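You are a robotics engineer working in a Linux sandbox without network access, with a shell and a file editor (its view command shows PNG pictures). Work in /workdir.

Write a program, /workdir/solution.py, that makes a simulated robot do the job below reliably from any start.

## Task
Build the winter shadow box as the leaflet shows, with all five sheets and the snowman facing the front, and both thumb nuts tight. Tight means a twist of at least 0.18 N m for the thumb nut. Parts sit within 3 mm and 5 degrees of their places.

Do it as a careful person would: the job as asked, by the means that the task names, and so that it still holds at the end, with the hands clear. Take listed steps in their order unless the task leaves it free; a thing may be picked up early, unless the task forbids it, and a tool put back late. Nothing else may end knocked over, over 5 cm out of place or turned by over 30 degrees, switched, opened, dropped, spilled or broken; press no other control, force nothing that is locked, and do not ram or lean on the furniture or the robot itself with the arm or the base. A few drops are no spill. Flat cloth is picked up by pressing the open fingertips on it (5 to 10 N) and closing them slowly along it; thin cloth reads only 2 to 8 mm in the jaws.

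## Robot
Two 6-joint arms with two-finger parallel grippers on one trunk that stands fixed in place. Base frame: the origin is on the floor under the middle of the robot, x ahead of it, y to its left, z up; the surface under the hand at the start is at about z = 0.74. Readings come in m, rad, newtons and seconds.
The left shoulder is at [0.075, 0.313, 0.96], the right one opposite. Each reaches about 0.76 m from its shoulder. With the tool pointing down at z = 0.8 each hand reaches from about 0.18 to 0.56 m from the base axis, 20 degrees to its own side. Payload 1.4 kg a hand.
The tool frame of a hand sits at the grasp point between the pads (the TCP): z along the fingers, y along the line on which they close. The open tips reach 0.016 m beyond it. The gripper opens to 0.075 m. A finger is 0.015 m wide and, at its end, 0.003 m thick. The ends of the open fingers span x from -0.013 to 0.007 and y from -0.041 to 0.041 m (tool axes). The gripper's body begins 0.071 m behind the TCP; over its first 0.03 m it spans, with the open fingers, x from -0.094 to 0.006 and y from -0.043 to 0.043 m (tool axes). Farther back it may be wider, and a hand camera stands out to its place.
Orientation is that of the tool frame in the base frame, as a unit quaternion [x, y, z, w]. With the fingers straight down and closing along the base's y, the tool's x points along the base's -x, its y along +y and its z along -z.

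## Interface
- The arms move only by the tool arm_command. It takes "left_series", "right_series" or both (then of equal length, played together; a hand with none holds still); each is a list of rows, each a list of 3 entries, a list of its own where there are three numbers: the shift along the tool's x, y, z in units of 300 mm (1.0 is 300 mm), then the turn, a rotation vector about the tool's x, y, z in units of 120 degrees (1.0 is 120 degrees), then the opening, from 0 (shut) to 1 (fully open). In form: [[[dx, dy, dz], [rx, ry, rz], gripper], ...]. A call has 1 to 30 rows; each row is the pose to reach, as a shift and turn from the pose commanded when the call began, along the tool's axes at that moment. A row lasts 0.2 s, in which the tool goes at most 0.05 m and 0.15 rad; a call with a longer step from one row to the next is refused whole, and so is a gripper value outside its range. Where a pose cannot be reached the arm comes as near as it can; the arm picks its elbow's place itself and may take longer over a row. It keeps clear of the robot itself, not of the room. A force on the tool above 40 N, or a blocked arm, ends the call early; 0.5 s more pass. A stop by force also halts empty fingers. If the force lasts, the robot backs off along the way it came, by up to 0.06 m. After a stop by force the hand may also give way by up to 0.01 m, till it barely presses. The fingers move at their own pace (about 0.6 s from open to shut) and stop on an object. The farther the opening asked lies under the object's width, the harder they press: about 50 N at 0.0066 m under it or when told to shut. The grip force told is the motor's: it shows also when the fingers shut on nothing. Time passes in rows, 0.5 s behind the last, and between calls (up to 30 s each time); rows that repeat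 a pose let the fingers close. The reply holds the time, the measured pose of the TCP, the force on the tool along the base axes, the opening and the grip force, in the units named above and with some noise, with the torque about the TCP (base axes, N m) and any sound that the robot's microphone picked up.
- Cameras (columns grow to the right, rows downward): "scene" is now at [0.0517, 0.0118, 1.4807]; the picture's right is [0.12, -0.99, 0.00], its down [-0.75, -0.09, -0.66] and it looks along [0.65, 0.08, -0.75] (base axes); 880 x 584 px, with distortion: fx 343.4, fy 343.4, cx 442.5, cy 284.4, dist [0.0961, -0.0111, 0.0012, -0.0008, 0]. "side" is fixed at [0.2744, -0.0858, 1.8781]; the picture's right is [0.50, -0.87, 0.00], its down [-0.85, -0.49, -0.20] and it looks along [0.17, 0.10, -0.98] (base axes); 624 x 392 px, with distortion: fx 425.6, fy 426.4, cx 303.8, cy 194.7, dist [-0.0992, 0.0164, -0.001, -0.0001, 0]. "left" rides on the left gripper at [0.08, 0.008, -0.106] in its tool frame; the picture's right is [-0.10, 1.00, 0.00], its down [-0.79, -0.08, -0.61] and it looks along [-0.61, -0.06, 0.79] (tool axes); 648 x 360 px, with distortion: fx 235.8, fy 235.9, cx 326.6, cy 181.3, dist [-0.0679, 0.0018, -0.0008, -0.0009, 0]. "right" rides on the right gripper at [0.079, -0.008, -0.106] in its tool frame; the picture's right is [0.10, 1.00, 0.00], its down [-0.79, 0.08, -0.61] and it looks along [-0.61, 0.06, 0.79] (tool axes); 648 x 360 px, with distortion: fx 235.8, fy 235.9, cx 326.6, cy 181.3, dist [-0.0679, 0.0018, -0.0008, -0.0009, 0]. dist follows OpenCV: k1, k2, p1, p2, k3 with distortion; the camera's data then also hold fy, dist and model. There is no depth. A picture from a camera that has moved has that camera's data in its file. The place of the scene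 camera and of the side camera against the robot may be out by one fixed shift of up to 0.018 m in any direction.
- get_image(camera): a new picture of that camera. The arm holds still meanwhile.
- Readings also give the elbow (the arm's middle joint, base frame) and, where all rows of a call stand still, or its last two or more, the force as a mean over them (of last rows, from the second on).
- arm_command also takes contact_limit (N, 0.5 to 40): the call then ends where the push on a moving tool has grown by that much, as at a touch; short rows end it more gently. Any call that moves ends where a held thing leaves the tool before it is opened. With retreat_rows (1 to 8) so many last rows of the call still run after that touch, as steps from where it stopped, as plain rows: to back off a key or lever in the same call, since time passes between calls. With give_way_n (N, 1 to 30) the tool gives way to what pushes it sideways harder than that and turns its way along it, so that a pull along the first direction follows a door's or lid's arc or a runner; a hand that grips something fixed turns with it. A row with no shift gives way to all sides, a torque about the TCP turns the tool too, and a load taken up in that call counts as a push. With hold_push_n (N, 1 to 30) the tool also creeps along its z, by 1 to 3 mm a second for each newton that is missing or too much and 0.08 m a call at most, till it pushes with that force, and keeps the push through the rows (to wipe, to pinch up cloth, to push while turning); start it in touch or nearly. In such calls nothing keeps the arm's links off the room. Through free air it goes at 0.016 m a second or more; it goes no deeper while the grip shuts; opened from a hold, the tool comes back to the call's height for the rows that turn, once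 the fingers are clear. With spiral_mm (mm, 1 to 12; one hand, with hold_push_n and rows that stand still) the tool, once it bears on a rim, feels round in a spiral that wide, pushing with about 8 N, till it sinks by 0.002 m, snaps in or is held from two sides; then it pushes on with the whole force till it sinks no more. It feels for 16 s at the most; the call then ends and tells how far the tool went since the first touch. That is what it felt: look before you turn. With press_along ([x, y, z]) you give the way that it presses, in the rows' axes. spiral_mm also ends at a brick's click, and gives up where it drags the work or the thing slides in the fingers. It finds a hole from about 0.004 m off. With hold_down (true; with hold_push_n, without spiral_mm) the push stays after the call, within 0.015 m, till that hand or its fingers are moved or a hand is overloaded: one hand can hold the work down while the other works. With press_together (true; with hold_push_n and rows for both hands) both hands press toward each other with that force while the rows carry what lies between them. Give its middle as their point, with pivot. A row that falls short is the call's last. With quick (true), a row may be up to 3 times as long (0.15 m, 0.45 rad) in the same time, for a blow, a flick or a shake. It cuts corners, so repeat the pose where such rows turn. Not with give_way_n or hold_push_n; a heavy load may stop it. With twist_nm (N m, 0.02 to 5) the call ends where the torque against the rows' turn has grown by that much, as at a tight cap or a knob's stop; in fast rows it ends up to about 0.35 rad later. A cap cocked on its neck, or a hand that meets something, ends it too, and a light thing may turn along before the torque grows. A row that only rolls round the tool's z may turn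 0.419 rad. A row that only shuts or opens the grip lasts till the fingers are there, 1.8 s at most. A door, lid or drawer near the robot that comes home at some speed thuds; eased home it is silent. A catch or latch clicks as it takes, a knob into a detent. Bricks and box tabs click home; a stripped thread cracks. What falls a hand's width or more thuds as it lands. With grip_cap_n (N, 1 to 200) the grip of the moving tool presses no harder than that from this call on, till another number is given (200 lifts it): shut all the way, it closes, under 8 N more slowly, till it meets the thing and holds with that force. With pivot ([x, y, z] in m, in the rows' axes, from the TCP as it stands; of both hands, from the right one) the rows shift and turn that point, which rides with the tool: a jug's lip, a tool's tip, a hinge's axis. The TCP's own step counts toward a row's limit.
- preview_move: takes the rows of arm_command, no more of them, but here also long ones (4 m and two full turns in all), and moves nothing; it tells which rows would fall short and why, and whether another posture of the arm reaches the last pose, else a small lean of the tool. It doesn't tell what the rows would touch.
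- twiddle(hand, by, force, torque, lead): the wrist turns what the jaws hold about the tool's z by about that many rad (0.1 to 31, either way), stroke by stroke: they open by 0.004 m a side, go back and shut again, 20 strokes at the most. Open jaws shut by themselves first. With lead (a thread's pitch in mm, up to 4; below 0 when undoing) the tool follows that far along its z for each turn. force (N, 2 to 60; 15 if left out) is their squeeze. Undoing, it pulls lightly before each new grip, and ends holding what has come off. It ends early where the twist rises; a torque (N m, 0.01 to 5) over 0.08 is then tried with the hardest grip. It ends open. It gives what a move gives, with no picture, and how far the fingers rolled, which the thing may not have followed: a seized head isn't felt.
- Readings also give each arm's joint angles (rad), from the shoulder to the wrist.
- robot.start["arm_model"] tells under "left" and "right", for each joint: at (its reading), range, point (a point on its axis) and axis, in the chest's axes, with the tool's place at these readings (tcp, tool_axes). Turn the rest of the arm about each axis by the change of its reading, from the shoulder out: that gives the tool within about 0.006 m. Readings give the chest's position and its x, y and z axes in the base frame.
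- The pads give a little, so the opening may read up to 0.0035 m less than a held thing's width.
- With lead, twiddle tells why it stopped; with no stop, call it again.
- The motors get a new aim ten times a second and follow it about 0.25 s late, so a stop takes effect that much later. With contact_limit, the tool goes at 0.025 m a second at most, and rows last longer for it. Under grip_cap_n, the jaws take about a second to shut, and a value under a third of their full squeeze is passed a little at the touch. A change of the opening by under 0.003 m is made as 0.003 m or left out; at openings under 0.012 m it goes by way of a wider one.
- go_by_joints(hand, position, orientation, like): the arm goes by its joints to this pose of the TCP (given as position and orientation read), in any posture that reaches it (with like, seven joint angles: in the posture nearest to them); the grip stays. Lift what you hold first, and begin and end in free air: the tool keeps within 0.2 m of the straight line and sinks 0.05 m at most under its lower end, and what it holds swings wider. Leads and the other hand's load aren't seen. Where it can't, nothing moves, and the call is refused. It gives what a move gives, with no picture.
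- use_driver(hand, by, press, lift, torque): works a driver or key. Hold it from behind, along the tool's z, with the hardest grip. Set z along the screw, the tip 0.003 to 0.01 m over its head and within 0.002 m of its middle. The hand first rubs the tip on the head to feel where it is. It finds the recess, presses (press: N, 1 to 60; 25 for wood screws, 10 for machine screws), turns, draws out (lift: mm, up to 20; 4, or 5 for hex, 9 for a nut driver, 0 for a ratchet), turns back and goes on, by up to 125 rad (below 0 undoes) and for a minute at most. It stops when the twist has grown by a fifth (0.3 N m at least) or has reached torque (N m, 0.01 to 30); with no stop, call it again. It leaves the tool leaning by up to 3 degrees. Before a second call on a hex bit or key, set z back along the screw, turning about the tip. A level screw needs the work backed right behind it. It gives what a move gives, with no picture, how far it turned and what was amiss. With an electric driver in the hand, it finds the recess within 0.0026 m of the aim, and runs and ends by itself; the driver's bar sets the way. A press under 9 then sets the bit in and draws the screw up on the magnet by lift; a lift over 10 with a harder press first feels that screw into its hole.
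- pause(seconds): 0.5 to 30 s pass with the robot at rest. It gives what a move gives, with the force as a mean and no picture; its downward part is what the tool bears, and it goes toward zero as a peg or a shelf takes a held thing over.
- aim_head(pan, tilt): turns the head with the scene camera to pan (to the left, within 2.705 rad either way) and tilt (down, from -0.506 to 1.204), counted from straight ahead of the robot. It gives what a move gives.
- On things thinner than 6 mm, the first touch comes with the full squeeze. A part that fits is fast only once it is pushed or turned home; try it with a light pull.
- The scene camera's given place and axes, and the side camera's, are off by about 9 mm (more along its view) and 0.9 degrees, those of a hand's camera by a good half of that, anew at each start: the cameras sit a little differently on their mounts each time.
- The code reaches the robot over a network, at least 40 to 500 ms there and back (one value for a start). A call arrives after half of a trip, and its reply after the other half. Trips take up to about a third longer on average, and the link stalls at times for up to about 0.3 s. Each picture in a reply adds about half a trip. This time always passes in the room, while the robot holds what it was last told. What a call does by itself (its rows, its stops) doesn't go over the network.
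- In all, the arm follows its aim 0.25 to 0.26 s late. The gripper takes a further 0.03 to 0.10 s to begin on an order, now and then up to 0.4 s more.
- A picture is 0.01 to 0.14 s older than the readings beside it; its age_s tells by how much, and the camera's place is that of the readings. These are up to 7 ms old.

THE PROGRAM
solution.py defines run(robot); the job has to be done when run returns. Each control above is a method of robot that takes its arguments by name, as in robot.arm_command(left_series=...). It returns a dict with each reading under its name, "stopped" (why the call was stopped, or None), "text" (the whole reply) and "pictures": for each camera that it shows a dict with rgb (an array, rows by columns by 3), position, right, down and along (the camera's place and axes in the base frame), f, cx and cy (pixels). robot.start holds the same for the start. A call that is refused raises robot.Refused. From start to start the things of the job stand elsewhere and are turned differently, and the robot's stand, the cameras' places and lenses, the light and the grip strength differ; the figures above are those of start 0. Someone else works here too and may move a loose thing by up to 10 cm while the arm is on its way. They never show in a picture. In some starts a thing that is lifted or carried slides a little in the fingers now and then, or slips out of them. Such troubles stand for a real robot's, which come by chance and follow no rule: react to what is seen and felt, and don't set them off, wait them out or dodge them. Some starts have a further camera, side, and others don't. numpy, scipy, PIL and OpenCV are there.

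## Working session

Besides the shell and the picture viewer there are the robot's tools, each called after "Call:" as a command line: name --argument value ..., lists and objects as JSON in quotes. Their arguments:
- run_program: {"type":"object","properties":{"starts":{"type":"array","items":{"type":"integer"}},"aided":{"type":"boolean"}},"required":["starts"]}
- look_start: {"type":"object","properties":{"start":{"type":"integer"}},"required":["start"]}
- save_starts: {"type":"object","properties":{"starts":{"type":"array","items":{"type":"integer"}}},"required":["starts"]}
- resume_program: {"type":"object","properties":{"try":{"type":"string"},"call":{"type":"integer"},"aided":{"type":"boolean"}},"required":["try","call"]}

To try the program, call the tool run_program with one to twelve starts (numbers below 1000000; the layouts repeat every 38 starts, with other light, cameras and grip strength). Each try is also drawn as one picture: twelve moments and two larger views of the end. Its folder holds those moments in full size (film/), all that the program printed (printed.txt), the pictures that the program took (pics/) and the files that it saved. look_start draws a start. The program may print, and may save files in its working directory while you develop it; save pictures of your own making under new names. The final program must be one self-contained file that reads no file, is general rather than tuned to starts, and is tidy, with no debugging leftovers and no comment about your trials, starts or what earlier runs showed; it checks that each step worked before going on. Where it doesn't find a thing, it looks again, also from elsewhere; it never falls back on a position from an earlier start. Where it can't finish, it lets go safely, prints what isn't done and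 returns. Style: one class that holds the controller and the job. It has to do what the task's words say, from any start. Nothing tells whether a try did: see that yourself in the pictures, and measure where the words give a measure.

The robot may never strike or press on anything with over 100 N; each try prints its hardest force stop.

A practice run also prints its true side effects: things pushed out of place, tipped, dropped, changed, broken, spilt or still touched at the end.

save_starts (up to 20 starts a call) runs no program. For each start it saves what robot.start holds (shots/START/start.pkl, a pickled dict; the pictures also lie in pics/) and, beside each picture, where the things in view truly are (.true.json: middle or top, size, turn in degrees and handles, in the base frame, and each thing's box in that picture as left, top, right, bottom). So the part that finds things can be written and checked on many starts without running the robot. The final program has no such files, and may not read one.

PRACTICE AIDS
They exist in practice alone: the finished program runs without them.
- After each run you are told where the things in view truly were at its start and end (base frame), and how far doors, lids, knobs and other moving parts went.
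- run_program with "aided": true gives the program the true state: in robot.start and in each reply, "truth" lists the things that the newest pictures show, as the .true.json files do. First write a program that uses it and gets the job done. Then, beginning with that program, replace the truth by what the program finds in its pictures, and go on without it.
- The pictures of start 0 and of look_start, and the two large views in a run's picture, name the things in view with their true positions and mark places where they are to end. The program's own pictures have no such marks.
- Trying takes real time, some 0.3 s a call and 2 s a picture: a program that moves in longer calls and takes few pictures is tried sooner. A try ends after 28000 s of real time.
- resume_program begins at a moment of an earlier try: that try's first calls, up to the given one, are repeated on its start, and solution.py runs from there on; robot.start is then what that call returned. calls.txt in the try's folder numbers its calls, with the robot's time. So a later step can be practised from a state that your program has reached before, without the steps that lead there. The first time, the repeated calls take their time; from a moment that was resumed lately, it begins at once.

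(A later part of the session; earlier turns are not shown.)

Call:
run_program --starts '[500,501,502,503,504,505,506,507,508,509,510,511]' --aided false

```text
start 500: the program ran to its end; ended at 1383 s after 701 calls; force stops 0; side effects: none; picture: runs/076_start500/film.png
truly, at the start (base frame, m): night sky sheet middle [0.532, 0.223, 0.799], turned -90.0 degrees; village sheet middle [0.667, 0.223, 0.799], turned -90.0 degrees; fir wood sheet middle [0.487, 0.223, 0.799], turned -90.0 degrees; snowdrift sheet middle [0.622, 0.223, 0.799], turned -90.0 degrees; front arch sheet middle [0.577, 0.223, 0.799], turned -90.0 degrees; shadow box roof middle [0.64, -0.292, 0.764], turned -141.0 degrees; wooden snowman figure middle [0.467, -0.295, 0.778], turned -11.0 degrees; wooden fir figure middle [0.462, -0.138, 0.779], turned 173.0 degrees; thumb nut middle [0.522, -0.152, 0.755], turned 90.0 degrees; thumb nut middle [0.471, -0.188, 0.755], turned -13.0 degrees
truly, at the end (base frame, m): night sky sheet middle [0.621, -0.011, 0.811], turned -90.0 degrees; village sheet middle [0.601, -0.011, 0.811], turned -90.0 degrees; fir wood sheet middle [0.582, -0.011, 0.811], turned -90.0 degrees; snowdrift sheet middle [0.561, -0.01, 0.811], turned -90.0 degrees; front arch sheet middle [0.541, -0.011, 0.811], turned -90.0 degrees; shadow box roof middle [0.582, -0.01, 0.877], turned -90.0 degrees; wooden snowman figure middle [0.507, 0.029, 0.79], turned -90.0 degrees; wooden fir figure middle [0.507, -0.055, 0.791], turned -175.0 degrees; thumb nut middle [0.582, -0.089, 0.877], turned -138.0 degrees; thumb nut middle [0.581, 0.068, 0.877], turned -17.0 degrees
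The shadow box is built and both nuts are tight.

start 501: the program ran to its end; ended at 602 s after 242 calls; force stops 0; side effects: none; picture: runs/076_start501/film.png
truly, at the start (base frame, m): night sky sheet middle [0.482, 0.373, 0.799], turned -90.0 degrees; village sheet middle [0.617, 0.373, 0.799], turned -90.0 degrees; fir wood sheet middle [0.437, 0.373, 0.799], turned -90.0 degrees; snowdrift sheet middle [0.572, 0.373, 0.799], turned -90.0 degrees; front arch sheet middle [0.527, 0.373, 0.799], turned -90.0 degrees; shadow box roof middle [0.585, -0.09, 0.764], turned -90.0 degrees; wooden snowman figure middle [0.512, -0.275, 0.752], turned -4.0 degrees; wooden fir figure middle [0.448, -0.278, 0.752], turned -51.0 degrees; thumb nut middle [0.463, -0.017, 0.755], turned 16.0 degrees; thumb nut middle [0.42, -0.093, 0.755], turned -96.0 degrees
truly, at the end (base frame, m): night sky sheet middle [0.483, 0.373, 0.799], turned -90.0 degrees; village sheet middle [0.621, 0.372, 0.799], turned -90.0 degrees; fir wood sheet middle [0.445, 0.373, 0.799], turned -90.0 degrees; snowdrift sheet middle [0.576, 0.373, 0.799], turned -90.0 degrees; front arch sheet middle [0.528, 0.373, 0.799], turned -90.0 degrees; shadow box roof middle [0.59, -0.09, 0.764], turned -90.0 degrees; wooden snowman figure middle [0.462, 0.177, 0.79], turned -89.0 degrees; wooden fir figure middle [0.236, 0.254, 0.753], turned 75.0 degrees; thumb nut middle [0.467, -0.017, 0.755], turned 16.0 degrees; thumb nut middle [0.424, -0.093, 0.755], turned -96.0 degrees
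Starting over: the fir has slipped out of the fingers
Starting over: no hand can carry the fir from where it is
Starting over: no hand can carry the fir from where it is
Starting over: no hand can carry the fir from where it is
Starting over: no hand can carry the fir from where it is
Starting over: no hand can carry the fir from where it is
build failed: giving up the step: fit figure fir
Not done: fir, night sky, village, fir wood, snowdrift, front arch, roof, first nut, second nut

start 502: the program ran to its end; ended at 1614 s after 684 calls; force stops 0; side effects: none; picture: runs/076_start502/film.png
truly, at the start (base frame, m): night sky sheet middle [0.482, 0.273, 0.799], turned -90.0 degrees; village sheet middle [0.617, 0.273, 0.799], turned -90.0 degrees; fir wood sheet middle [0.437, 0.273, 0.799], turned -90.0 degrees; snowdrift sheet middle [0.572, 0.273, 0.799], turned -90.0 degrees; front arch sheet middle [0.527, 0.273, 0.799], turned -90.0 degrees; shadow box roof middle [0.574, -0.254, 0.764], turned 8.0 degrees; wooden snowman figure middle [0.432, -0.242, 0.778], turned -19.0 degrees; wooden fir figure middle [0.402, 0.053, 0.779], turned 51.0 degrees; thumb nut middle [0.456, -0.088, 0.755], turned -138.0 degrees; thumb nut middle [0.437, -0.162, 0.755], turned 90.0 degrees
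truly, at the end (base frame, m): night sky sheet middle [0.572, 0.037, 0.811], turned -90.0 degrees; village sheet middle [0.552, 0.038, 0.811], turned -90.0 degrees; fir wood sheet middle [0.532, 0.038, 0.811], turned -90.0 degrees; snowdrift sheet middle [0.512, 0.038, 0.811], turned -90.0 degrees; front arch sheet middle [0.492, 0.037, 0.811], turned -90.0 degrees; shadow box roof middle [0.531, 0.038, 0.877], turned -90.0 degrees; wooden snowman figure middle [0.458, 0.078, 0.79], turned -90.0 degrees; wooden fir figure middle [0.458, -0.007, 0.791], turned 120.0 degrees; thumb nut middle [0.532, 0.116, 0.877], turned -122.0 degrees; thumb nut middle [0.532, -0.041, 0.877], turned 74.0 degrees
The shadow box is built and both nuts are tight.

start 503: the program ran to its end; ended at 1378 s after 631 calls; force stops 0; side effects: none; picture: runs/076_start503/film.png
truly, at the start (base frame, m): night sky sheet middle [0.482, 0.173, 0.799], turned -90.0 degrees; village sheet middle [0.617, 0.173, 0.799], turned -90.0 degrees; fir wood sheet middle [0.437, 0.173, 0.799], turned -90.0 degrees; snowdrift sheet middle [0.572, 0.173, 0.799], turned -90.0 degrees; front arch sheet middle [0.527, 0.173, 0.799], turned -90.0 degrees; shadow box roof middle [0.585, -0.29, 0.764], turned -90.0 degrees; wooden snowman figure middle [0.412, -0.202, 0.778], turned 11.0 degrees; wooden fir figure middle [0.321, -0.315, 0.753], turned 114.0 degrees; thumb nut middle [0.472, -0.202, 0.755], turned 90.0 degrees; thumb nut middle [0.436, -0.283, 0.755], turned 10.0 degrees
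truly, at the end (base frame, m): night sky sheet middle [0.572, -0.064, 0.811], turned -90.0 degrees; village sheet middle [0.552, -0.065, 0.811], turned -90.0 degrees; fir wood sheet middle [0.532, -0.064, 0.811], turned -90.0 degrees; snowdrift sheet middle [0.513, -0.064, 0.811], turned -90.0 degrees; front arch sheet middle [0.492, -0.063, 0.811], turned -90.0 degrees; shadow box roof middle [0.532, -0.065, 0.877], turned -90.0 degrees; wooden snowman figure middle [0.458, -0.023, 0.79], turned -92.0 degrees; wooden fir figure middle [0.459, -0.109, 0.791], turned 16.0 degrees; thumb nut middle [0.533, -0.143, 0.877], turned 124.0 degrees; thumb nut middle [0.533, 0.014, 0.877], turned -13.0 degrees
The shadow box is built and both nuts are tight.

start 504: the program ran to its end; ended at 1281 s after 608 calls; force stops 0; side effects: none; picture: runs/076_start504/film.png
truly, at the start (base frame, m): night sky sheet middle [0.482, 0.323, 0.799], turned -90.0 degrees; village sheet middle [0.617, 0.323, 0.799], turned -90.0 degrees; fir wood sheet middle [0.437, 0.323, 0.799], turned -90.0 degrees; snowdrift sheet middle [0.572, 0.323, 0.799], turned -90.0 degrees; front arch sheet middle [0.527, 0.323, 0.799], turned -90.0 degrees; shadow box roof middle [0.584, -0.233, 0.764], turned 138.0 degrees; wooden snowman figure middle [0.413, -0.192, 0.778], turned 121.0 degrees; wooden fir figure middle [0.424, -0.332, 0.752], turned 8.0 degrees; thumb nut middle [0.48, -0.083, 0.755], turned -99.0 degrees; thumb nut middle [0.441, -0.142, 0.755], turned -154.0 degrees
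truly, at the end (base frame, m): night sky sheet middle [0.569, 0.091, 0.811], turned -89.0 degrees; village sheet middle [0.549, 0.09, 0.811], turned -89.0 degrees; fir wood sheet middle [0.529, 0.09, 0.811], turned -89.0 degrees; snowdrift sheet middle [0.509, 0.09, 0.811], turned -89.0 degrees; front arch sheet middle [0.489, 0.089, 0.811], turned -89.0 degrees; shadow box roof middle [0.528, 0.089, 0.877], turned 91.0 degrees; wooden snowman figure middle [0.454, 0.13, 0.79], turned -89.0 degrees; wooden fir figure middle [0.455, 0.045, 0.791], turned -76.0 degrees; thumb nut middle [0.528, 0.169, 0.877], turned -94.0 degrees; thumb nut middle [0.53, 0.012, 0.877], turned -159.0 degrees
The shadow box is built and both nuts are tight.

start 505: the program ran to its end; ended at 1428 s after 719 calls; force stops 0; side effects: none; picture: runs/076_start505/film.png
truly, at the start (base frame, m): night sky sheet middle [0.532, 0.223, 0.799], turned -90.0 degrees; village sheet middle [0.667, 0.223, 0.799], turned -90.0 degrees; fir wood sheet middle [0.487, 0.223, 0.799], turned -90.0 degrees; snowdrift sheet middle [0.622, 0.223, 0.799], turned -90.0 degrees; front arch sheet middle [0.577, 0.223, 0.799], turned -90.0 degrees; shadow box roof middle [0.635, -0.24, 0.764], turned -90.0 degrees; wooden snowman figure middle [0.495, -0.36, 0.778], turned 171.0 degrees; wooden fir figure middle [0.535, -0.289, 0.779], turned 96.0 degrees; thumb nut middle [0.522, -0.152, 0.755], turned 90.0 degrees; thumb nut middle [0.472, -0.228, 0.755], turned -10.0 degrees
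truly, at the end (base frame, m): night sky sheet middle [0.621, -0.014, 0.811], turned -90.0 degrees; village sheet middle [0.601, -0.013, 0.811], turned -90.0 degrees; fir wood sheet middle [0.581, -0.013, 0.811], turned -90.0 degrees; snowdrift sheet middle [0.561, -0.012, 0.811], turned -90.0 degrees; front arch sheet middle [0.541, -0.013, 0.811], turned -90.0 degrees; shadow box roof middle [0.581, -0.012, 0.877], turned -90.0 degrees; wooden snowman figure middle [0.506, 0.027, 0.79], turned -89.0 degrees; wooden fir figure middle [0.506, -0.058, 0.791], turned -159.0 degrees; thumb nut middle [0.581, -0.091, 0.877], turned 138.0 degrees; thumb nut middle [0.581, 0.066, 0.877], turned -11.0 degrees
Starting over: the snowman does not go into its place
The shadow box is built and both nuts are tight.

start 506: the program ran to its end; ended at 1367 s after 684 calls; force stops 0; side effects: none; picture: runs/076_start506/film.png
truly, at the start (base frame, m): night sky sheet middle [0.482, 0.223, 0.799], turned -90.0 degrees; village sheet middle [0.617, 0.223, 0.799], turned -90.0 degrees; fir wood sheet middle [0.437, 0.223, 0.799], turned -90.0 degrees; snowdrift sheet middle [0.572, 0.223, 0.799], turned -90.0 degrees; front arch sheet middle [0.527, 0.223, 0.799], turned -90.0 degrees; shadow box roof middle [0.585, -0.24, 0.764], turned -90.0 degrees; wooden snowman figure middle [0.383, -0.172, 0.769], turned -12.0 degrees; wooden fir figure middle [0.348, -0.32, 0.752], turned 39.0 degrees; thumb nut middle [0.472, -0.152, 0.755], turned 90.0 degrees; thumb nut middle [0.437, -0.212, 0.755], turned 90.0 degrees
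truly, at the end (base frame, m): night sky sheet middle [0.573, -0.013, 0.811], turned -90.0 degrees; village sheet middle [0.553, -0.013, 0.811], turned -90.0 degrees; fir wood sheet middle [0.533, -0.013, 0.811], turned -90.0 degrees; snowdrift sheet middle [0.513, -0.012, 0.811], turned -90.0 degrees; front arch sheet middle [0.493, -0.012, 0.811], turned -90.0 degrees; shadow box roof middle [0.532, -0.012, 0.877], turned -90.0 degrees; wooden snowman figure middle [0.459, 0.028, 0.79], turned -89.0 degrees; wooden fir figure middle [0.459, -0.057, 0.791], turned -24.0 degrees; thumb nut middle [0.533, -0.091, 0.877], turned 122.0 degrees; thumb nut middle [0.534, 0.066, 0.877], turned 56.0 degrees
The shadow box is built and both nuts are tight.

start 507: the program ran to its end; ended at 520 s after 179 calls; force stops 0; side effects: none; picture: runs/076_start507/film.png
truly, at the start (base frame, m): night sky sheet middle [0.482, 0.173, 0.799], turned -90.0 degrees; village sheet middle [0.617, 0.173, 0.799], turned -90.0 degrees; fir wood sheet middle [0.437, 0.173, 0.799], turned -90.0 degrees; snowdrift sheet middle [0.572, 0.173, 0.799], turned -90.0 degrees; front arch sheet middle [0.527, 0.173, 0.799], turned -90.0 degrees; shadow box roof middle [0.585, -0.29, 0.764], turned -90.0 degrees; wooden snowman figure middle [0.412, -0.348, 0.778], turned 49.0 degrees; wooden fir figure middle [0.409, -0.421, 0.779], turned 58.0 degrees; thumb nut middle [0.472, -0.202, 0.755], turned 90.0 degrees; thumb nut middle [0.43, -0.239, 0.755], turned -82.0 degrees; shadow box frame middle [0.513, -0.062, 0.815], turned -90.0 degrees; shadow box board middle [0.527, -0.062, 0.751], turned -90.0 degrees
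truly, at the end (base frame, m): night sky sheet middle [0.484, 0.173, 0.799], turned -90.0 degrees; village sheet middle [0.615, 0.172, 0.799], turned -90.0 degrees; fir wood sheet middle [0.439, 0.172, 0.799], turned -90.0 degrees; snowdrift sheet middle [0.57, 0.172, 0.799], turned -90.0 degrees; front arch sheet middle [0.521, 0.172, 0.799], turned -90.0 degrees; shadow box roof middle [0.584, -0.29, 0.764], turned -90.0 degrees; wooden snowman figure middle [0.219, -0.285, 0.769], turned -107.0 degrees; wooden fir figure middle [0.473, -0.401, 0.779], turned 70.0 degrees; thumb nut middle [0.471, -0.202, 0.755], turned 90.0 degrees; thumb nut middle [0.429, -0.239, 0.755], turned -82.0 degrees
Starting over: the snowman has slipped out of the fingers
Starting over: no hand can carry the snowman from where it is
Starting over: no hand can carry the snowman from where it is
Starting over: no hand can carry the snowman from where it is
Starting over: no hand can carry the snowman from where it is
Starting over: no hand can carry the snowman from where it is
build failed: giving up the step: fit figure snowman
Not done: snowman, fir, night sky, village, fir wood, snowdrift, front arch, roof, first nut, second nut

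start 508: the program ran to its end; ended at 1407 s after 729 calls; force stops 0; side effects: none; picture: runs/076_start508/film.png
truly, at the start (base frame, m): night sky sheet middle [0.532, 0.173, 0.799], turned -90.0 degrees; village sheet middle [0.667, 0.173, 0.799], turned -90.0 degrees; fir wood sheet middle [0.487, 0.173, 0.799], turned -90.0 degrees; snowdrift sheet middle [0.622, 0.173, 0.799], turned -90.0 degrees; front arch sheet middle [0.577, 0.173, 0.799], turned -90.0 degrees; shadow box roof middle [0.644, -0.325, 0.764], turned 80.0 degrees; wooden snowman figure middle [0.455, -0.356, 0.778], turned -136.0 degrees; wooden fir figure middle [0.47, -0.189, 0.779], turned -41.0 degrees; thumb nut middle [0.533, -0.214, 0.755], turned 44.0 degrees; thumb nut middle [0.479, -0.274, 0.755], turned 44.0 degrees
truly, at the end (base frame, m): night sky sheet middle [0.616, -0.064, 0.811], turned -90.0 degrees; village sheet middle [0.596, -0.064, 0.811], turned -90.0 degrees; fir wood sheet middle [0.577, -0.063, 0.811], turned -90.0 degrees; snowdrift sheet middle [0.557, -0.062, 0.811], turned -90.0 degrees; front arch sheet middle [0.537, -0.063, 0.811], turned -90.0 degrees; shadow box roof middle [0.577, -0.063, 0.877], turned 89.0 degrees; wooden snowman figure middle [0.502, -0.023, 0.79], turned -91.0 degrees; wooden fir figure middle [0.502, -0.107, 0.791], turned -46.0 degrees; thumb nut middle [0.577, 0.016, 0.877], turned 68.0 degrees; thumb nut middle [0.576, -0.141, 0.877], turned -2.0 degrees
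The shadow box is built and both nuts are tight.

start 509: the program ran to its end; ended at 1450 s after 682 calls; force stops 0; side effects: none; picture: runs/076_start509/film.png
truly, at the start (base frame, m): night sky sheet middle [0.532, 0.173, 0.799], turned -90.0 degrees; village sheet middle [0.667, 0.173, 0.799], turned -90.0 degrees; fir wood sheet middle [0.487, 0.173, 0.799], turned -90.0 degrees; snowdrift sheet middle [0.622, 0.173, 0.799], turned -90.0 degrees; front arch sheet middle [0.577, 0.173, 0.799], turned -90.0 degrees; shadow box roof middle [0.656, -0.375, 0.764], turned 69.0 degrees; wooden snowman figure middle [0.392, -0.251, 0.752], turned 88.0 degrees; wooden fir figure middle [0.457, -0.187, 0.779], turned 171.0 degrees; thumb nut middle [0.522, -0.202, 0.755], turned 90.0 degrees; thumb nut middle [0.507, -0.269, 0.755], turned -159.0 degrees
truly, at the end (base frame, m): night sky sheet middle [0.622, -0.061, 0.811], turned -90.0 degrees; village sheet middle [0.602, -0.062, 0.811], turned -90.0 degrees; fir wood sheet middle [0.582, -0.062, 0.811], turned -90.0 degrees; snowdrift sheet middle [0.562, -0.061, 0.811], turned -90.0 degrees; front arch sheet middle [0.542, -0.062, 0.811], turned -90.0 degrees; shadow box roof middle [0.582, -0.061, 0.877], turned 90.0 degrees; wooden snowman figure middle [0.507, -0.023, 0.79], turned -88.0 degrees; wooden fir figure middle [0.508, -0.108, 0.791], turned -128.0 degrees; thumb nut middle [0.582, 0.017, 0.877], turned -91.0 degrees; thumb nut middle [0.582, -0.14, 0.877], turned -171.0 degrees
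The shadow box is built and both nuts are tight.

start 510: the program ran to its end; ended at 1628 s after 827 calls; force stops 0; side effects: none; picture: runs/076_start510/film.png
truly, at the start (base frame, m): night sky sheet middle [0.532, 0.223, 0.799], turned -90.0 degrees; village sheet middle [0.667, 0.223, 0.799], turned -90.0 degrees; fir wood sheet middle [0.487, 0.223, 0.799], turned -90.0 degrees; snowdrift sheet middle [0.622, 0.223, 0.799], turned -90.0 degrees; front arch sheet middle [0.577, 0.223, 0.799], turned -90.0 degrees; shadow box roof middle [0.635, -0.24, 0.764], turned -90.0 degrees; wooden snowman figure middle [0.396, -0.341, 0.752], turned -94.0 degrees; wooden fir figure middle [0.501, -0.277, 0.779], turned 57.0 degrees; thumb nut middle [0.54, -0.132, 0.755], turned 81.0 degrees; thumb nut middle [0.487, -0.212, 0.755], turned 90.0 degrees
truly, at the end (base frame, m): night sky sheet middle [0.619, -0.019, 0.811], turned -91.0 degrees; village sheet middle [0.598, -0.019, 0.811], turned -91.0 degrees; fir wood sheet middle [0.579, -0.018, 0.811], turned -91.0 degrees; snowdrift sheet middle [0.559, -0.018, 0.811], turned -91.0 degrees; front arch sheet middle [0.539, -0.018, 0.811], turned -91.0 degrees; shadow box roof middle [0.578, -0.019, 0.877], turned -91.0 degrees; wooden snowman figure middle [0.505, 0.023, 0.79], turned -91.0 degrees; wooden fir figure middle [0.503, -0.062, 0.791], turned 162.0 degrees; thumb nut middle [0.577, -0.097, 0.877], turned 147.0 degrees; thumb nut middle [0.58, 0.06, 0.877], turned 92.0 degrees
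Starting over: the front arch does not go into its place
The shadow box is built and both nuts are tight.

start 511: the program ran to its end; ended at 1402 s after 649 calls; force stops 0; side effects: none; picture: runs/076_start511/film.png
truly, at the start (base frame, m): night sky sheet middle [0.482, 0.173, 0.799], turned -90.0 degrees; village sheet middle [0.617, 0.173, 0.799], turned -90.0 degrees; fir wood sheet middle [0.437, 0.173, 0.799], turned -90.0 degrees; snowdrift sheet middle [0.572, 0.173, 0.799], turned -90.0 degrees; front arch sheet middle [0.527, 0.173, 0.799], turned -90.0 degrees; shadow box roof middle [0.585, -0.29, 0.764], turned -90.0 degrees; wooden snowman figure middle [0.34, -0.33, 0.752], turned 114.0 degrees; wooden fir figure middle [0.419, -0.202, 0.779], turned -86.0 degrees; thumb nut middle [0.472, -0.202, 0.755], turned 90.0 degrees; thumb nut middle [0.437, -0.262, 0.755], turned 90.0 degrees
truly, at the end (base frame, m): night sky sheet middle [0.571, -0.064, 0.811], turned -90.0 degrees; village sheet middle [0.552, -0.064, 0.811], turned -90.0 degrees; fir wood sheet middle [0.532, -0.064, 0.811], turned -90.0 degrees; snowdrift sheet middle [0.511, -0.064, 0.811], turned -90.0 degrees; front arch sheet middle [0.491, -0.064, 0.811], turned -90.0 degrees; shadow box roof middle [0.532, -0.065, 0.877], turned -90.0 degrees; wooden snowman figure middle [0.457, -0.023, 0.79], turned -90.0 degrees; wooden fir figure middle [0.457, -0.109, 0.791], turned 19.0 degrees; thumb nut middle [0.531, -0.143, 0.877], turned 138.0 degrees; thumb nut middle [0.532, 0.014, 0.877], turned 67.0 degrees
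The shadow box is built and both nuts are tight.
```

View /workdir/runs/076_start507/film.png

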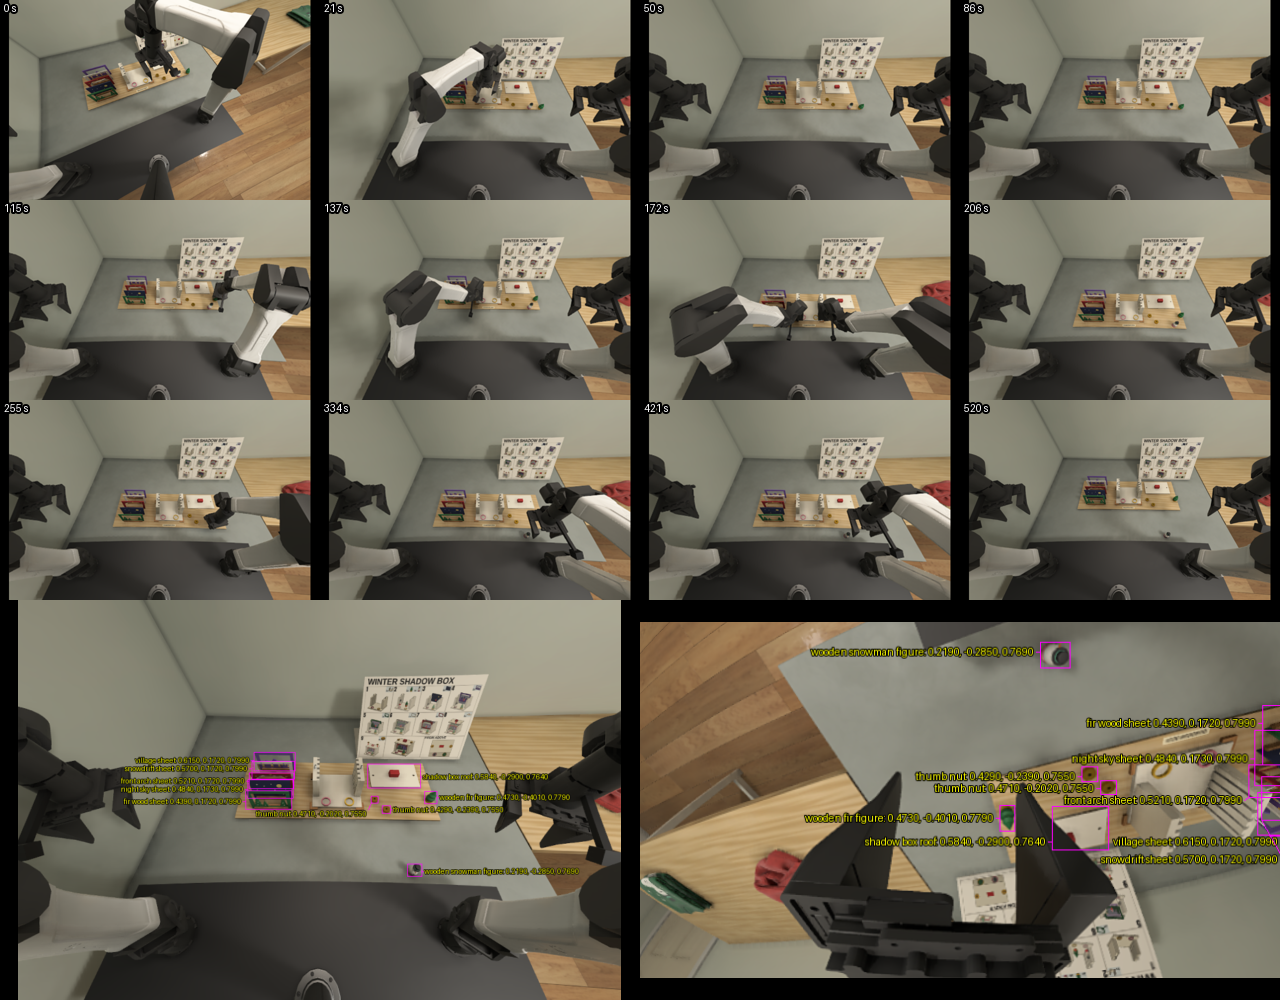

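```bash
cd /workdir; cp solution.py final_v2.py; ls runs/076_start507/pics | tail -30 | tr '\n' ' '; echo; sed -n '95,135p' runs/076_start507/calls.txt | tr '\n' ';'; echo; ls runs/076_start501/pics | tail -40 | tr '\n' ' '; sed -n '160,200p' runs/076_start501/calls.txt | tr '\n' ';'; sed -n '/^BODY/,+3p;/^Q_LOW/,+3p;/^SHOULDER/,+3p' src/*.py; grep -n "def inverse" -A32 src/a_head.py
```

```text
133_right.json 133_right.png 135_right.json 135_right.png 139_right.json 139_right.png 141_right.json 141_right.png 144_right.json 144_right.png 153_scene.json 153_scene.png 156_right.json 156_right.png 159_right.json 159_right.png 162_right.json 162_right.png 165_right.json 165_right.png 168_right.json 168_right.png 203_left.json 203_left.png 205_left.json 205_left.png 211_right.json 211_right.png 213_right.json 213_right.png 
95 199.5 s arm_command;96 199.8 s get_image;97 206.2 s arm_command;98 207.3 s go_by_joints;99 211.6 s arm_command;100 212.9 s arm_command;101 213.2 s get_image;102 217.0 s arm_command;103 217.3 s get_image;104 223.0 s arm_command;105 224.1 s go_by_joints;106 224.4 s get_image;107 229.9 s arm_command;108 230.2 s get_image;109 235.4 s arm_command;110 235.7 s get_image;111 241.2 s arm_command;112 244.9 s arm_command;113 245.4 s get_image;114 247.7 s arm_command;115 248.1 s get_image;116 250.3 s arm_command;117 251.6 s arm_command;118 251.9 s get_image;119 255.2 s arm_command;120 263.2 s arm_command;121 268.1 s arm_command;122 269.2 s go_by_joints;123 270.3 s go_by_joints;124 271.9 s arm_command;125 272.3 s get_image;126 278.2 s arm_command;127 279.7 s arm_command;128 280.1 s get_image;129 309.1 s arm_command;130 309.5 s get_image;131 334.4 s arm_command;132 334.8 s get_image;133 363.3 s arm_command;134 363.7 s get_image;135 390.9 s arm_command;
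179_right.json 179_right.png 180_right.json 180_right.png 183_right.json 183_right.png 188_right.json 188_right.png 196_right.json 196_right.png 203_left.json 203_left.png 205_left.json 205_left.png 208_left.json 208_left.png 216_scene.json 216_scene.png 220_scene.json 220_scene.png 223_left.json 223_left.png 226_left.json 226_left.png 228_left.json 228_left.png 231_left.json 231_left.png 233_left.json 233_left.png 267_left.json 267_left.png 269_left.json 269_left.png 274_right.json 274_right.png 276_right.json 276_right.png 281_left.json 281_left.png 160 331.3 s arm_command;161 336.6 s arm_command;162 337.6 s arm_command;163 337.8 s get_image;164 355.9 s arm_command;165 356.7 s go_by_joints;166 358.2 s arm_command;167 365.1 s arm_command;168 365.9 s arm_command;169 366.1 s get_image;170 368.4 s arm_command;171 368.5 s get_image;172 370.5 s arm_command;173 371.8 s arm_command;174 371.9 s get_image;175 374.6 s arm_command;176 384.1 s arm_command;177 386.0 s arm_command;178 386.9 s go_by_joints;179 387.7 s go_by_joints;180 388.8 s arm_command;181 388.9 s get_image;182 396.0 s arm_command;183 396.9 s go_by_joints;184 398.2 s aim_head;185 398.3 s get_image;186 402.8 s arm_command;187 404.1 s arm_command;188 404.2 s get_image;189 427.3 s arm_command;190 427.4 s get_image;191 445.6 s arm_command;192 445.8 s get_image;193 464.4 s arm_command;194 464.5 s get_image;195 481.1 s arm_command;196 481.3 s get_image;197 500.2 s arm_command;198 501.0 s go_by_joints;199 506.2 s arm_command;200 511.7 s arm_command;SHOULDER = np.array([0.06, 0.3, 0.96])
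OUTSET, UPPER, FORE, ELBOW_SET, LINK, HAND, CRANK = 0.0204, 0.264, 0.2523, 0.2402, 0.0739, 0.1663, 0.0445
Q_LOW = np.array([-2.58, -1.53, 0.30, -1.535, 0.04, -2.059])
Q_LOW = np.array([-2.58, -1.53, 0.30, -1.535, 0.04, -2.059])
Q_HIGH = np.array([3.0, 2.059, 3.05, 1.535, 3.10, 2.059])
Q_HIGH = np.array([3.0, 2.059, 3.05, 1.535, 3.10, 2.059])
LAG = np.array([[7, 18, 12, 13, 11, 10], [7, 20, 16, 15, 11, 10]]) * 1e-3
PLAY = np.array([3, 2, 1, 1, 1, 1]) * 1e-3
BODY = [solid((-200, -500, 0), (182, 500, 860)), solid((-200, -500, 0), (160, 500, 905)),
        solid((-50, 215, 0), (145, 385, 1000)), solid((-50, -215, 0), (145, -385, 1000))]


148:def inverse(hand, T):
149-    """Joint angles for a tool pose; out of reach, the elbow's angle comes out beyond its range."""
150-    s, R = SIDE[hand], T[:3, :3]
151-    w = T[:3, 3] - R @ [CRANK, 0, HAND] - SHOULDER * [1, s, 1]
152-    swing = math.atan2(w[1], w[0])
153-    M = rz(-swing) @ R
154-    slope = math.atan2(-M[0, 2], -M[2, 2]) + math.pi
155-    r, z = math.hypot(w[0], w[1]) - OUTSET - LINK * math.sin(slope), w[2] - LINK * math.cos(slope)
156-    c = (r * r + z * z - UPPER ** 2 - FORE ** 2) / (2 * UPPER * FORE)
157-    bend = math.acos(max(-1.0, min(1.0, c)))
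158-    lift = math.atan2(r, z) - math.atan2(FORE * math.sin(bend), UPPER + FORE * math.cos(bend))
159-    elbow = bend + ELBOW_SET - max(0.0, c - 1.0)
160-    return np.array([-s * swing, lift, elbow, slope - lift - elbow,
161-                     math.pi / 2 + s * math.asin(max(-1.0, min(1.0, M[1, 2]))), -s * math.atan2(M[1, 0], M[1, 1])])
162-
163-
164-def sharpened(hand, q, T, weights):
165-    """Joint angles near q that agree with a reading of the tool's pose; weights tell how much finer that is."""
166-    here, points, axes = skeleton(hand, q)
167-    weights = np.repeat(weights, 3)
168-    rows = np.vstack([jacobian(here, points, axes) * weights[:, None], np.eye(6)])
169-    return q + np.linalg.lstsq(rows, np.r_[untwist(inv(here) @ T) * weights, np.zeros(6)], rcond=None)[0]
170-
171-
172-def slack(q):
173-    """The least room that a joint has left in its range; a stretched elbow counts by the reach left."""
174-    bend = q[2] - ELBOW_SET
175-    return float(min((q - Q_LOW).min(), (Q_HIGH - q).min(), 1.5 * (0.96 - math.cos(max(bend, 0.0)) + min(bend, 0.0))))
176-
177-
178-def length(*stops):
179-    """Roughly how far the hand moves along a chain of joint angles."""
180-    return float(np.linalg.norm(np.diff(stops, axis=0) * LEVERS, axis=1).sum())
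```

```bash
cd /workdir && nproc; grep "===" runs/075_start431/log.txt runs/075_start425/log.txt | head -20; cat > t121.py <<'EOF'
from lib import *
import io,contextlib,sys
b=from_state('075_start431',int(sys.argv[1]))
def report(name,T):
    part=PARTS[name]; obstacles=b.obstacles(name)
    for hand in SIDE:
        G=b.grasps(name,T); r=[b.reserve(hand,g) for _,g,_ in G]
        ok=[(c,g,w) for (c,g,w),x in zip(G,r) if x>0]
        print(name,hand,'reach',len(ok),'best',round(max(r),2))
        for c,g,w in ok[:40]:
            poses=[g,b.backed(g,.025),b.backed(g,.05),shifted(g,dz=.03)]
            print('   ',dbg_angles(g),[round(b.reserve(hand,p),2) for p in poses],[round(b.clearance(hand,b.solve(hand,p),w+.011,obstacles)*1000) for p in poses], b.solve(hand,g))
report('snowman',pose((.219,-.285,.74)))
f=PARTS['fir']
report('fir',pose((.236,.254,.74+f.lying[1]),rz(165*DEG)@ry(f.lying[0])))
EOF
python3 t121.py $(grep "=== pulled" runs/075_start431/log.txt | awk '{print $4}'); grep -n "def hand_blocks" -A32 src/a_head.py
```

```text
2
runs/075_start431/log.txt:=== prepared call 40 clock 81.6 cpu 16
runs/075_start431/log.txt:=== cleared call 61 clock 112.4 cpu 21
runs/075_start431/log.txt:=== pulled call 108 clock 198.9 cpu 29
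runs/075_start431/log.txt:=== snowman call 157 clock 305.1 cpu 47
runs/075_start431/log.txt:=== fir call 182 clock 363.0 cpu 64
runs/075_start431/log.txt:=== night sky call 205 clock 402.3 cpu 66
runs/075_start431/log.txt:=== village call 229 clock 446.3 cpu 68
runs/075_start431/log.txt:=== fir wood call 252 clock 488.8 cpu 70
runs/075_start431/log.txt:=== snowdrift call 277 clock 533.9 cpu 71
runs/075_start431/log.txt:=== front arch call 300 clock 573.7 cpu 74
runs/075_start431/log.txt:=== roof call 328 clock 620.1 cpu 75
runs/075_start431/log.txt:=== first nut call 451 clock 899.3 cpu 83
runs/075_start431/log.txt:=== second nut call 560 clock 1158.0 cpu 92
runs/075_start431/log.txt:=== end call 608 clock 1263.5 cpu 97
runs/075_start425/log.txt:=== prepared call 38 clock 75.4 cpu 16
runs/075_start425/log.txt:=== cleared call 38 clock 75.4 cpu 16
runs/075_start425/log.txt:=== pulled call 82 clock 159.8 cpu 23
runs/075_start425/log.txt:=== snowman call 150 clock 297.0 cpu 43
runs/075_start425/log.txt:=== fir call 205 clock 420.0 cpu 66
runs/075_start425/log.txt:=== night sky call 230 clock 466.2 cpu 67
snowman left reach 12 best 0.69
183:def hand_blocks(hand, opening):
184-    """The hand as blocks of eight corners each, in the tool frame."""
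185-    def block(near, far):
186-        return np.array([(x, y, z) for z, xs, ys in (near, far) for x in xs for y in ys], float) * MM
187-
188-    half, side = opening / MM / 2, 8 * SIDE[hand]
189-    levels = [(16, -9, 2.6), (-10, -31, 7.5), (-40, -58, 20), (-55, -94, 26), (-72, -94, 26)]
190-    blocks = []
191-    for s in (1, -1):
192-        cuts = [(z, (x, 6), (s * half, s * (half + thick))) for z, x, thick in levels]
193-        blocks += [block(a, b) for a, b in zip(cuts, cuts[1:])]
194-    for z0, z1, xs, ys in ((-60, -101, (-94, 6), (-43, 43)), (-101, -200, (-78, -11), (-33, 33)),
195-                           (-108, -120, (-11, 75), (side - 6, side + 6)),
196-                           (-99, -133, (72, 105), (side - 13, side + 13))):
197-        blocks.append(block((z0, xs, ys), (z1, xs, ys)))
198-    return blocks
199-
200-
201-def spread(block, gap=0.012):
202-    """Points that cover the faces of a block."""
203-    cube = block.reshape(2, 2, 2, 3)
204-    counts = [math.ceil(np.linalg.norm(np.diff(cube, axis=k), axis=-1).max() / gap) + 1 for k in range(3)]
205-    blends = [np.c_[1 - t, t] for t in (np.linspace(0, 1, n) for n in counts)]
206-    points = np.einsum("ai,bj,ck,ijkx->abcx", *blends, cube)
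207-    outside = np.ones(counts, bool)
208-    outside[1:-1, 1:-1, 1:-1] = False
209-    return points[outside]
210-
211-
212-@functools.lru_cache(maxsize=None)
213-def hand_points(hand, opening_mm):
214-    """Points on the hand, and the room that each should be given."""
215-    points = np.vstack([spread(block, 0.007 if block[0, 2] > 0 else 0.016)Traceback (most recent call last):
  File "/workdir/t121.py", line 13, in <module>
    report('snowman',pose((.219,-.285,.74)))
    ~~~~~~^^^^^^^^^^^^^^^^^^^^^^^^^^^^^^^^^^
  File "/workdir/t121.py", line 12, in report
    print('   ',dbg_angles(g),[round(b.reserve(hand,p),2) for p in poses],[round(b.clearance(hand,b.solve(hand,p),w+.011,obstacles)*1000) for p in poses], b.solve(hand,g))
                ^^^^^^^^^^
NameError: name 'dbg_angles' is not defined
```

```bash
cd /workdir && sed -i 's/^import io,contextlib,sys/import io,contextlib,sys,lib/; s/dbg_angles(g)/lib.dbg_angles(g)/' t121.py && python3 t121.py 108 | cut -c1-170
```

```text
snowman left reach 12 best 0.69
    yaw -120 pitch 45 [0.22, 0.27, 0.3, 0.2] [-6, 3, 12, 2] [ 1.193  1.225  0.889  0.472  0.97  -0.724]
    yaw -105 pitch 35 [0.12, 0.17, 0.2, 0.09] [-13, -6, 3, -5] [ 1.254  1.254  0.768  0.59   1.239 -0.486]
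    yaw -105 pitch 45 [0.49, 0.56, 0.61, 0.47] [-9, -2, 5, -4] [ 1.226  1.112  1.143  0.199  1.144 -0.449]
    yaw -90 pitch 35 [0.25, 0.3, 0.34, 0.22] [-12, -12, -8, -12] [ 1.282  1.186  0.913  0.452  1.394 -0.233]
    yaw -90 pitch 45 [0.65, 0.73, 0.8, 0.63] [-12, -12, -11, -12] [ 1.267  1.058  1.267  0.054  1.346 -0.21 ]
    yaw -75 pitch 35 [0.29, 0.35, 0.39, 0.26] [-25, -24, -17, -20] [1.313 1.167 0.954 0.41  1.56  0.009]
    yaw -75 pitch 45 [0.69, 0.78, 0.85, 0.68] [-31, -29, -23, -24] [1.313 1.041 1.305 0.011 1.562 0.011]
    yaw -60 pitch 35 [0.24, 0.3, 0.34, 0.21] [-53, -50, -42, -47] [1.344 1.186 0.911 0.456 1.726 0.251]
    yaw -60 pitch 45 [0.64, 0.72, 0.79, 0.63] [-60, -61, -58, -56] [1.36  1.057 1.265 0.061 1.778 0.232]
    yaw -45 pitch 35 [0.12, 0.16, 0.19, 0.09] [-77, -72, -66, -65] [1.371 1.255 0.762 0.598 1.88  0.503]
    yaw -45 pitch 45 [0.49, 0.55, 0.61, 0.47] [-89, -81, -81, -75] [1.401 1.111 1.138 0.211 1.979 0.471]
    yaw -30 pitch 45 [0.21, 0.26, 0.29, 0.19] [-102, -102, -96, -96] [1.434 1.226 0.879 0.489 2.15  0.744]
snowman right reach 56 best 0.42
    yaw -120 pitch 0 [0.02, 0.02, 0.02, 0.02] [-43, -30, -29, -30] [-0.179  0.013  2.855  0.293  1.574  1.919]
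    yaw -105 pitch 12 [0.06, 0.05, 0.03, 0.06] [-25, -14, -6, -14] [0.034 0.067 2.761 0.396 1.77  1.877]
    yaw -105 pitch 0 [0.21, 0.25, 0.3, 0.26] [-33, -23, -12, -20] [-0.195  0.054  2.812  0.294  1.575  1.642]
    yaw -90 pitch 25 [0.07, 0.04, 0.01, 0.07] [-12, -11, -6, -11] [0.271 0.128 2.717 0.441 1.985 1.871]
    yaw -90 pitch 12 [0.25, 0.29, 0.3, 0.3] [-12, -11, -4, -11] [0.032 0.057 2.771 0.341 1.78  1.608]
    yaw -90 pitch 0 [0.25, 0.29, 0.34, 0.3] [-12, -11, -4, -10] [-0.191  0.094  2.769  0.299  1.575  1.384]
    yaw -75 pitch 25 [0.24, 0.28, 0.28, 0.29] [-27, -26, -12, -23] [0.279 0.066 2.785 0.32  2.002 1.594]
    yaw -75 pitch 35 [0.13, 0.08, 0.03, 0.13] [-32, -32, -31, -30] [0.461 0.16  2.745 0.394 2.159 1.816]
    yaw -75 pitch 12 [0.24, 0.28, 0.34, 0.29] [-21, -15, -7, -13] [0.033 0.049 2.78  0.285 1.774 1.341]
    yaw -75 pitch 0 [0.3, 0.33, 0.38, 0.34] [-12, -11, -4, -10] [-0.171  0.13   2.726  0.305  1.574  1.142]
    yaw -60 pitch 25 [0.17, 0.21, 0.27, 0.22] [-53, -43, -40, -40] [0.272 0.002 2.854 0.191 1.988 1.3  ]
    yaw -60 pitch 35 [0.16, 0.21, 0.26, 0.21] [-64, -54, -53, -48] [0.47  0.06  2.86  0.205 2.172 1.51 ]
    yaw -60 pitch 12 [0.23, 0.27, 0.32, 0.29] [-31, -30, -18, -27] [0.036 0.042 2.789 0.232 1.755 1.078]
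    yaw -60 pitch 45 [0.18, 0.1, 0.02, 0.18] [-74, -71, -61, -66] [0.659 0.196 2.82  0.277 2.335 1.764]
    yaw -60 pitch 0 [0.33, 0.37, 0.42, 0.38] [-17, -17, -2, -13] [-0.139  0.161  2.688  0.313  1.574  0.912]
    yaw -45 pitch 25 [0.1, 0.14, 0.2, 0.16] [-68, -65, -49, -61] [ 0.249 -0.057  2.919  0.067  1.939  0.996]
    yaw -45 pitch 35 [0.04, 0.09, 0.15, 0.1] [-80, -81, -76, -75] [ 0.447 -0.044  2.978  0.001  2.135  1.171]
    yaw -45 pitch 12 [0.23, 0.26, 0.31, 0.28] [-52, -43, -18, -37] [0.042 0.037 2.797 0.185 1.724 0.82 ]
    yaw -45 pitch 45 [0.03, 0.08, 0.15, 0.08] [-96, -92, -87, -85] [ 0.66   0.07   2.989 -0.02   2.337  1.402]
    yaw -45 pitch 0 [0.37, 0.4, 0.45, 0.41] [-36, -18, -15, -15] [-0.098  0.186  2.655  0.321  1.573  0.691]
    yaw -30 pitch 25 [0.05, 0.09, 0.14, 0.11] [-83, -74, -49, -68] [ 0.209 -0.106  2.974 -0.039  1.855  0.69 ]
    yaw -30 pitch 12 [0.22, 0.25, 0.3, 0.27] [-66, -43, -37, -37] [0.049 0.034 2.803 0.148 1.683 0.567]
    yaw -30 pitch 0 [0.39, 0.42, 0.47, 0.43] [-43, -33, -33, -33] [-0.051  0.205  2.63   0.327  1.572  0.476]
    yaw -15 pitch 25 [0.01, 0.05, 0.1, 0.08] [-88, -74, -61, -68] [ 0.154 -0.139  3.013 -0.114  1.741  0.385]
    yaw -15 pitch 12 [0.22, 0.25, 0.3, 0.27] [-67, -61, -61, -61] [0.057 0.033 2.807 0.123 1.636 0.317]
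    yaw -15 pitch 0 [0.41, 0.44, 0.48, 0.45] [-43, -39, -39, -39] [0.    0.217 2.613 0.331 1.571 0.266]
    yaw 0 pitch 12 [0.21, 0.25, 0.29, 0.27] [-67, -67, -69, -64] [0.066 0.032 2.809 0.112 1.584 0.069]
    yaw 0 pitch 0 [0.42, 0.45, 0.49, 0.46] [-43, -37, -37, -37] [0.054 0.222 2.606 0.334 1.57  0.058]
    yaw 15 pitch 12 [0.21, 0.25, 0.29, 0.27] [-67, -63, -66, -61] [ 0.076  0.032  2.809  0.115  1.532 -0.178]
    yaw 15 pitch 0 [0.41, 0.45, 0.49, 0.45] [-43, -35, -35, -35] [ 0.108  0.221  2.608  0.333  1.569 -0.15 ]
    yaw 30 pitch 25 [0.02, 0.06, 0.12, 0.09] [-77, -74, -49, -68] [-0.042 -0.126  2.998 -0.086  1.345 -0.519]
    yaw 30 pitch 12 [0.22, 0.25, 0.3, 0.27] [-58, -45, -44, -45] [ 0.084  0.033  2.806  0.132  1.481 -0.427]
    yaw 30 pitch 0 [0.4, 0.43, 0.48, 0.44] [-40, -25, -25, -25] [ 0.161  0.212  2.62   0.33   1.568 -0.359]
    yaw 45 pitch 25 [0.07, 0.11, 0.17, 0.13] [-60, -57, -49, -53] [-0.091 -0.086  2.952  0.005  1.243 -0.825]
    yaw 45 pitch 12 [0.22, 0.26, 0.31, 0.27] [-42, -41, -21, -37] [ 0.092  0.035  2.801  0.163  1.436 -0.678]
    yaw 45 pitch 0 [0.38, 0.41, 0.46, 0.42] [-24, -18, -9, -13] [ 0.211  0.197  2.64   0.324  1.567 -0.571]
    yaw 60 pitch 25 [0.13, 0.17, 0.23, 0.19] [-43, -31, -29, -28] [-0.124 -0.031  2.891  0.12   1.174 -1.131]
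    yaw 60 pitch 35 [0.1, 0.14, 0.2, 0.15] [-53, -50, -42, -47] [-0.323  0.002  2.926  0.091  0.981 -1.324]
    yaw 60 pitch 12 [0.23, 0.27, 0.32, 0.28] [-22, -17, -16, -15] [ 0.099  0.039  2.794  0.205  1.4   -0.934]
    yaw 60 pitch 45 [0.11, 0.16, 0.22, 0.15] [-60, -61, -58, -56] [-0.527  0.128  2.912  0.118  0.796 -1.57 ]
fir left reach 13 best 0.68
    yaw -15 pitch 12 [0.19, 0.22, 0.27, 0.24] [-69, -64, -66, -61] [0.289 0.029 2.822 0.094 1.57  0.025]
    yaw -15 pitch 0 [0.39, 0.42, 0.47, 0.43] [-46, -35, -35, -35] [0.284 0.218 2.618 0.318 1.565 0.02 ]
    yaw -15 pitch -15 [0.65, 0.68, 0.7, 0.67] [-19, -6, -4, -5] [0.281 0.464 2.364 0.588 1.561 0.015]
    yaw -15 pitch -30 [0.66, 0.56, 0.46, 0.56] [-6, -7, -7, -5] [0.28  0.713 2.112 0.853 1.558 0.01 ]
    yaw -35 pitch 12 [0.19, 0.22, 0.27, 0.24] [-54, -45, -47, -43] [ 0.301  0.029  2.82   0.105  1.501 -0.305]
    yaw -35 pitch 0 [0.39, 0.42, 0.46, 0.42] [-36, -21, -21, -21] [ 0.357  0.212  2.626  0.316  1.564 -0.257]
    yaw -35 pitch -15 [0.63, 0.66, 0.7, 0.65] [-10, -5, -4, -6] [ 0.402  0.454  2.379  0.576  1.618 -0.206]
    yaw -35 pitch -30 [0.67, 0.58, 0.48, 0.57] [-7, -7, -7, -6] [ 0.431  0.702  2.132  0.835  1.655 -0.162]
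    yaw 5 pitch 24 [0.01, 0.04, 0.1, 0.07] [-88, -74, -58, -68] [ 0.375 -0.125  3.006 -0.107  1.746  0.427]
    yaw 5 pitch 12 [0.19, 0.22, 0.27, 0.24] [-70, -58, -58, -58] [0.276 0.03  2.82  0.108 1.638 0.355]
    yaw 5 pitch 0 [0.38, 0.41, 0.46, 0.42] [-46, -38, -38, -38] [0.212 0.212 2.628 0.315 1.566 0.297]
    yaw 5 pitch -15 [0.63, 0.66, 0.7, 0.65] [-22, -5, -5, -7] [0.16  0.453 2.384 0.572 1.504 0.236]
    yaw 5 pitch -30 [0.68, 0.58, 0.49, 0.58] [-6, -6, -6, -6] [0.128 0.701 2.138 0.829 1.461 0.183]
fir right reach 0 best -0.11
```

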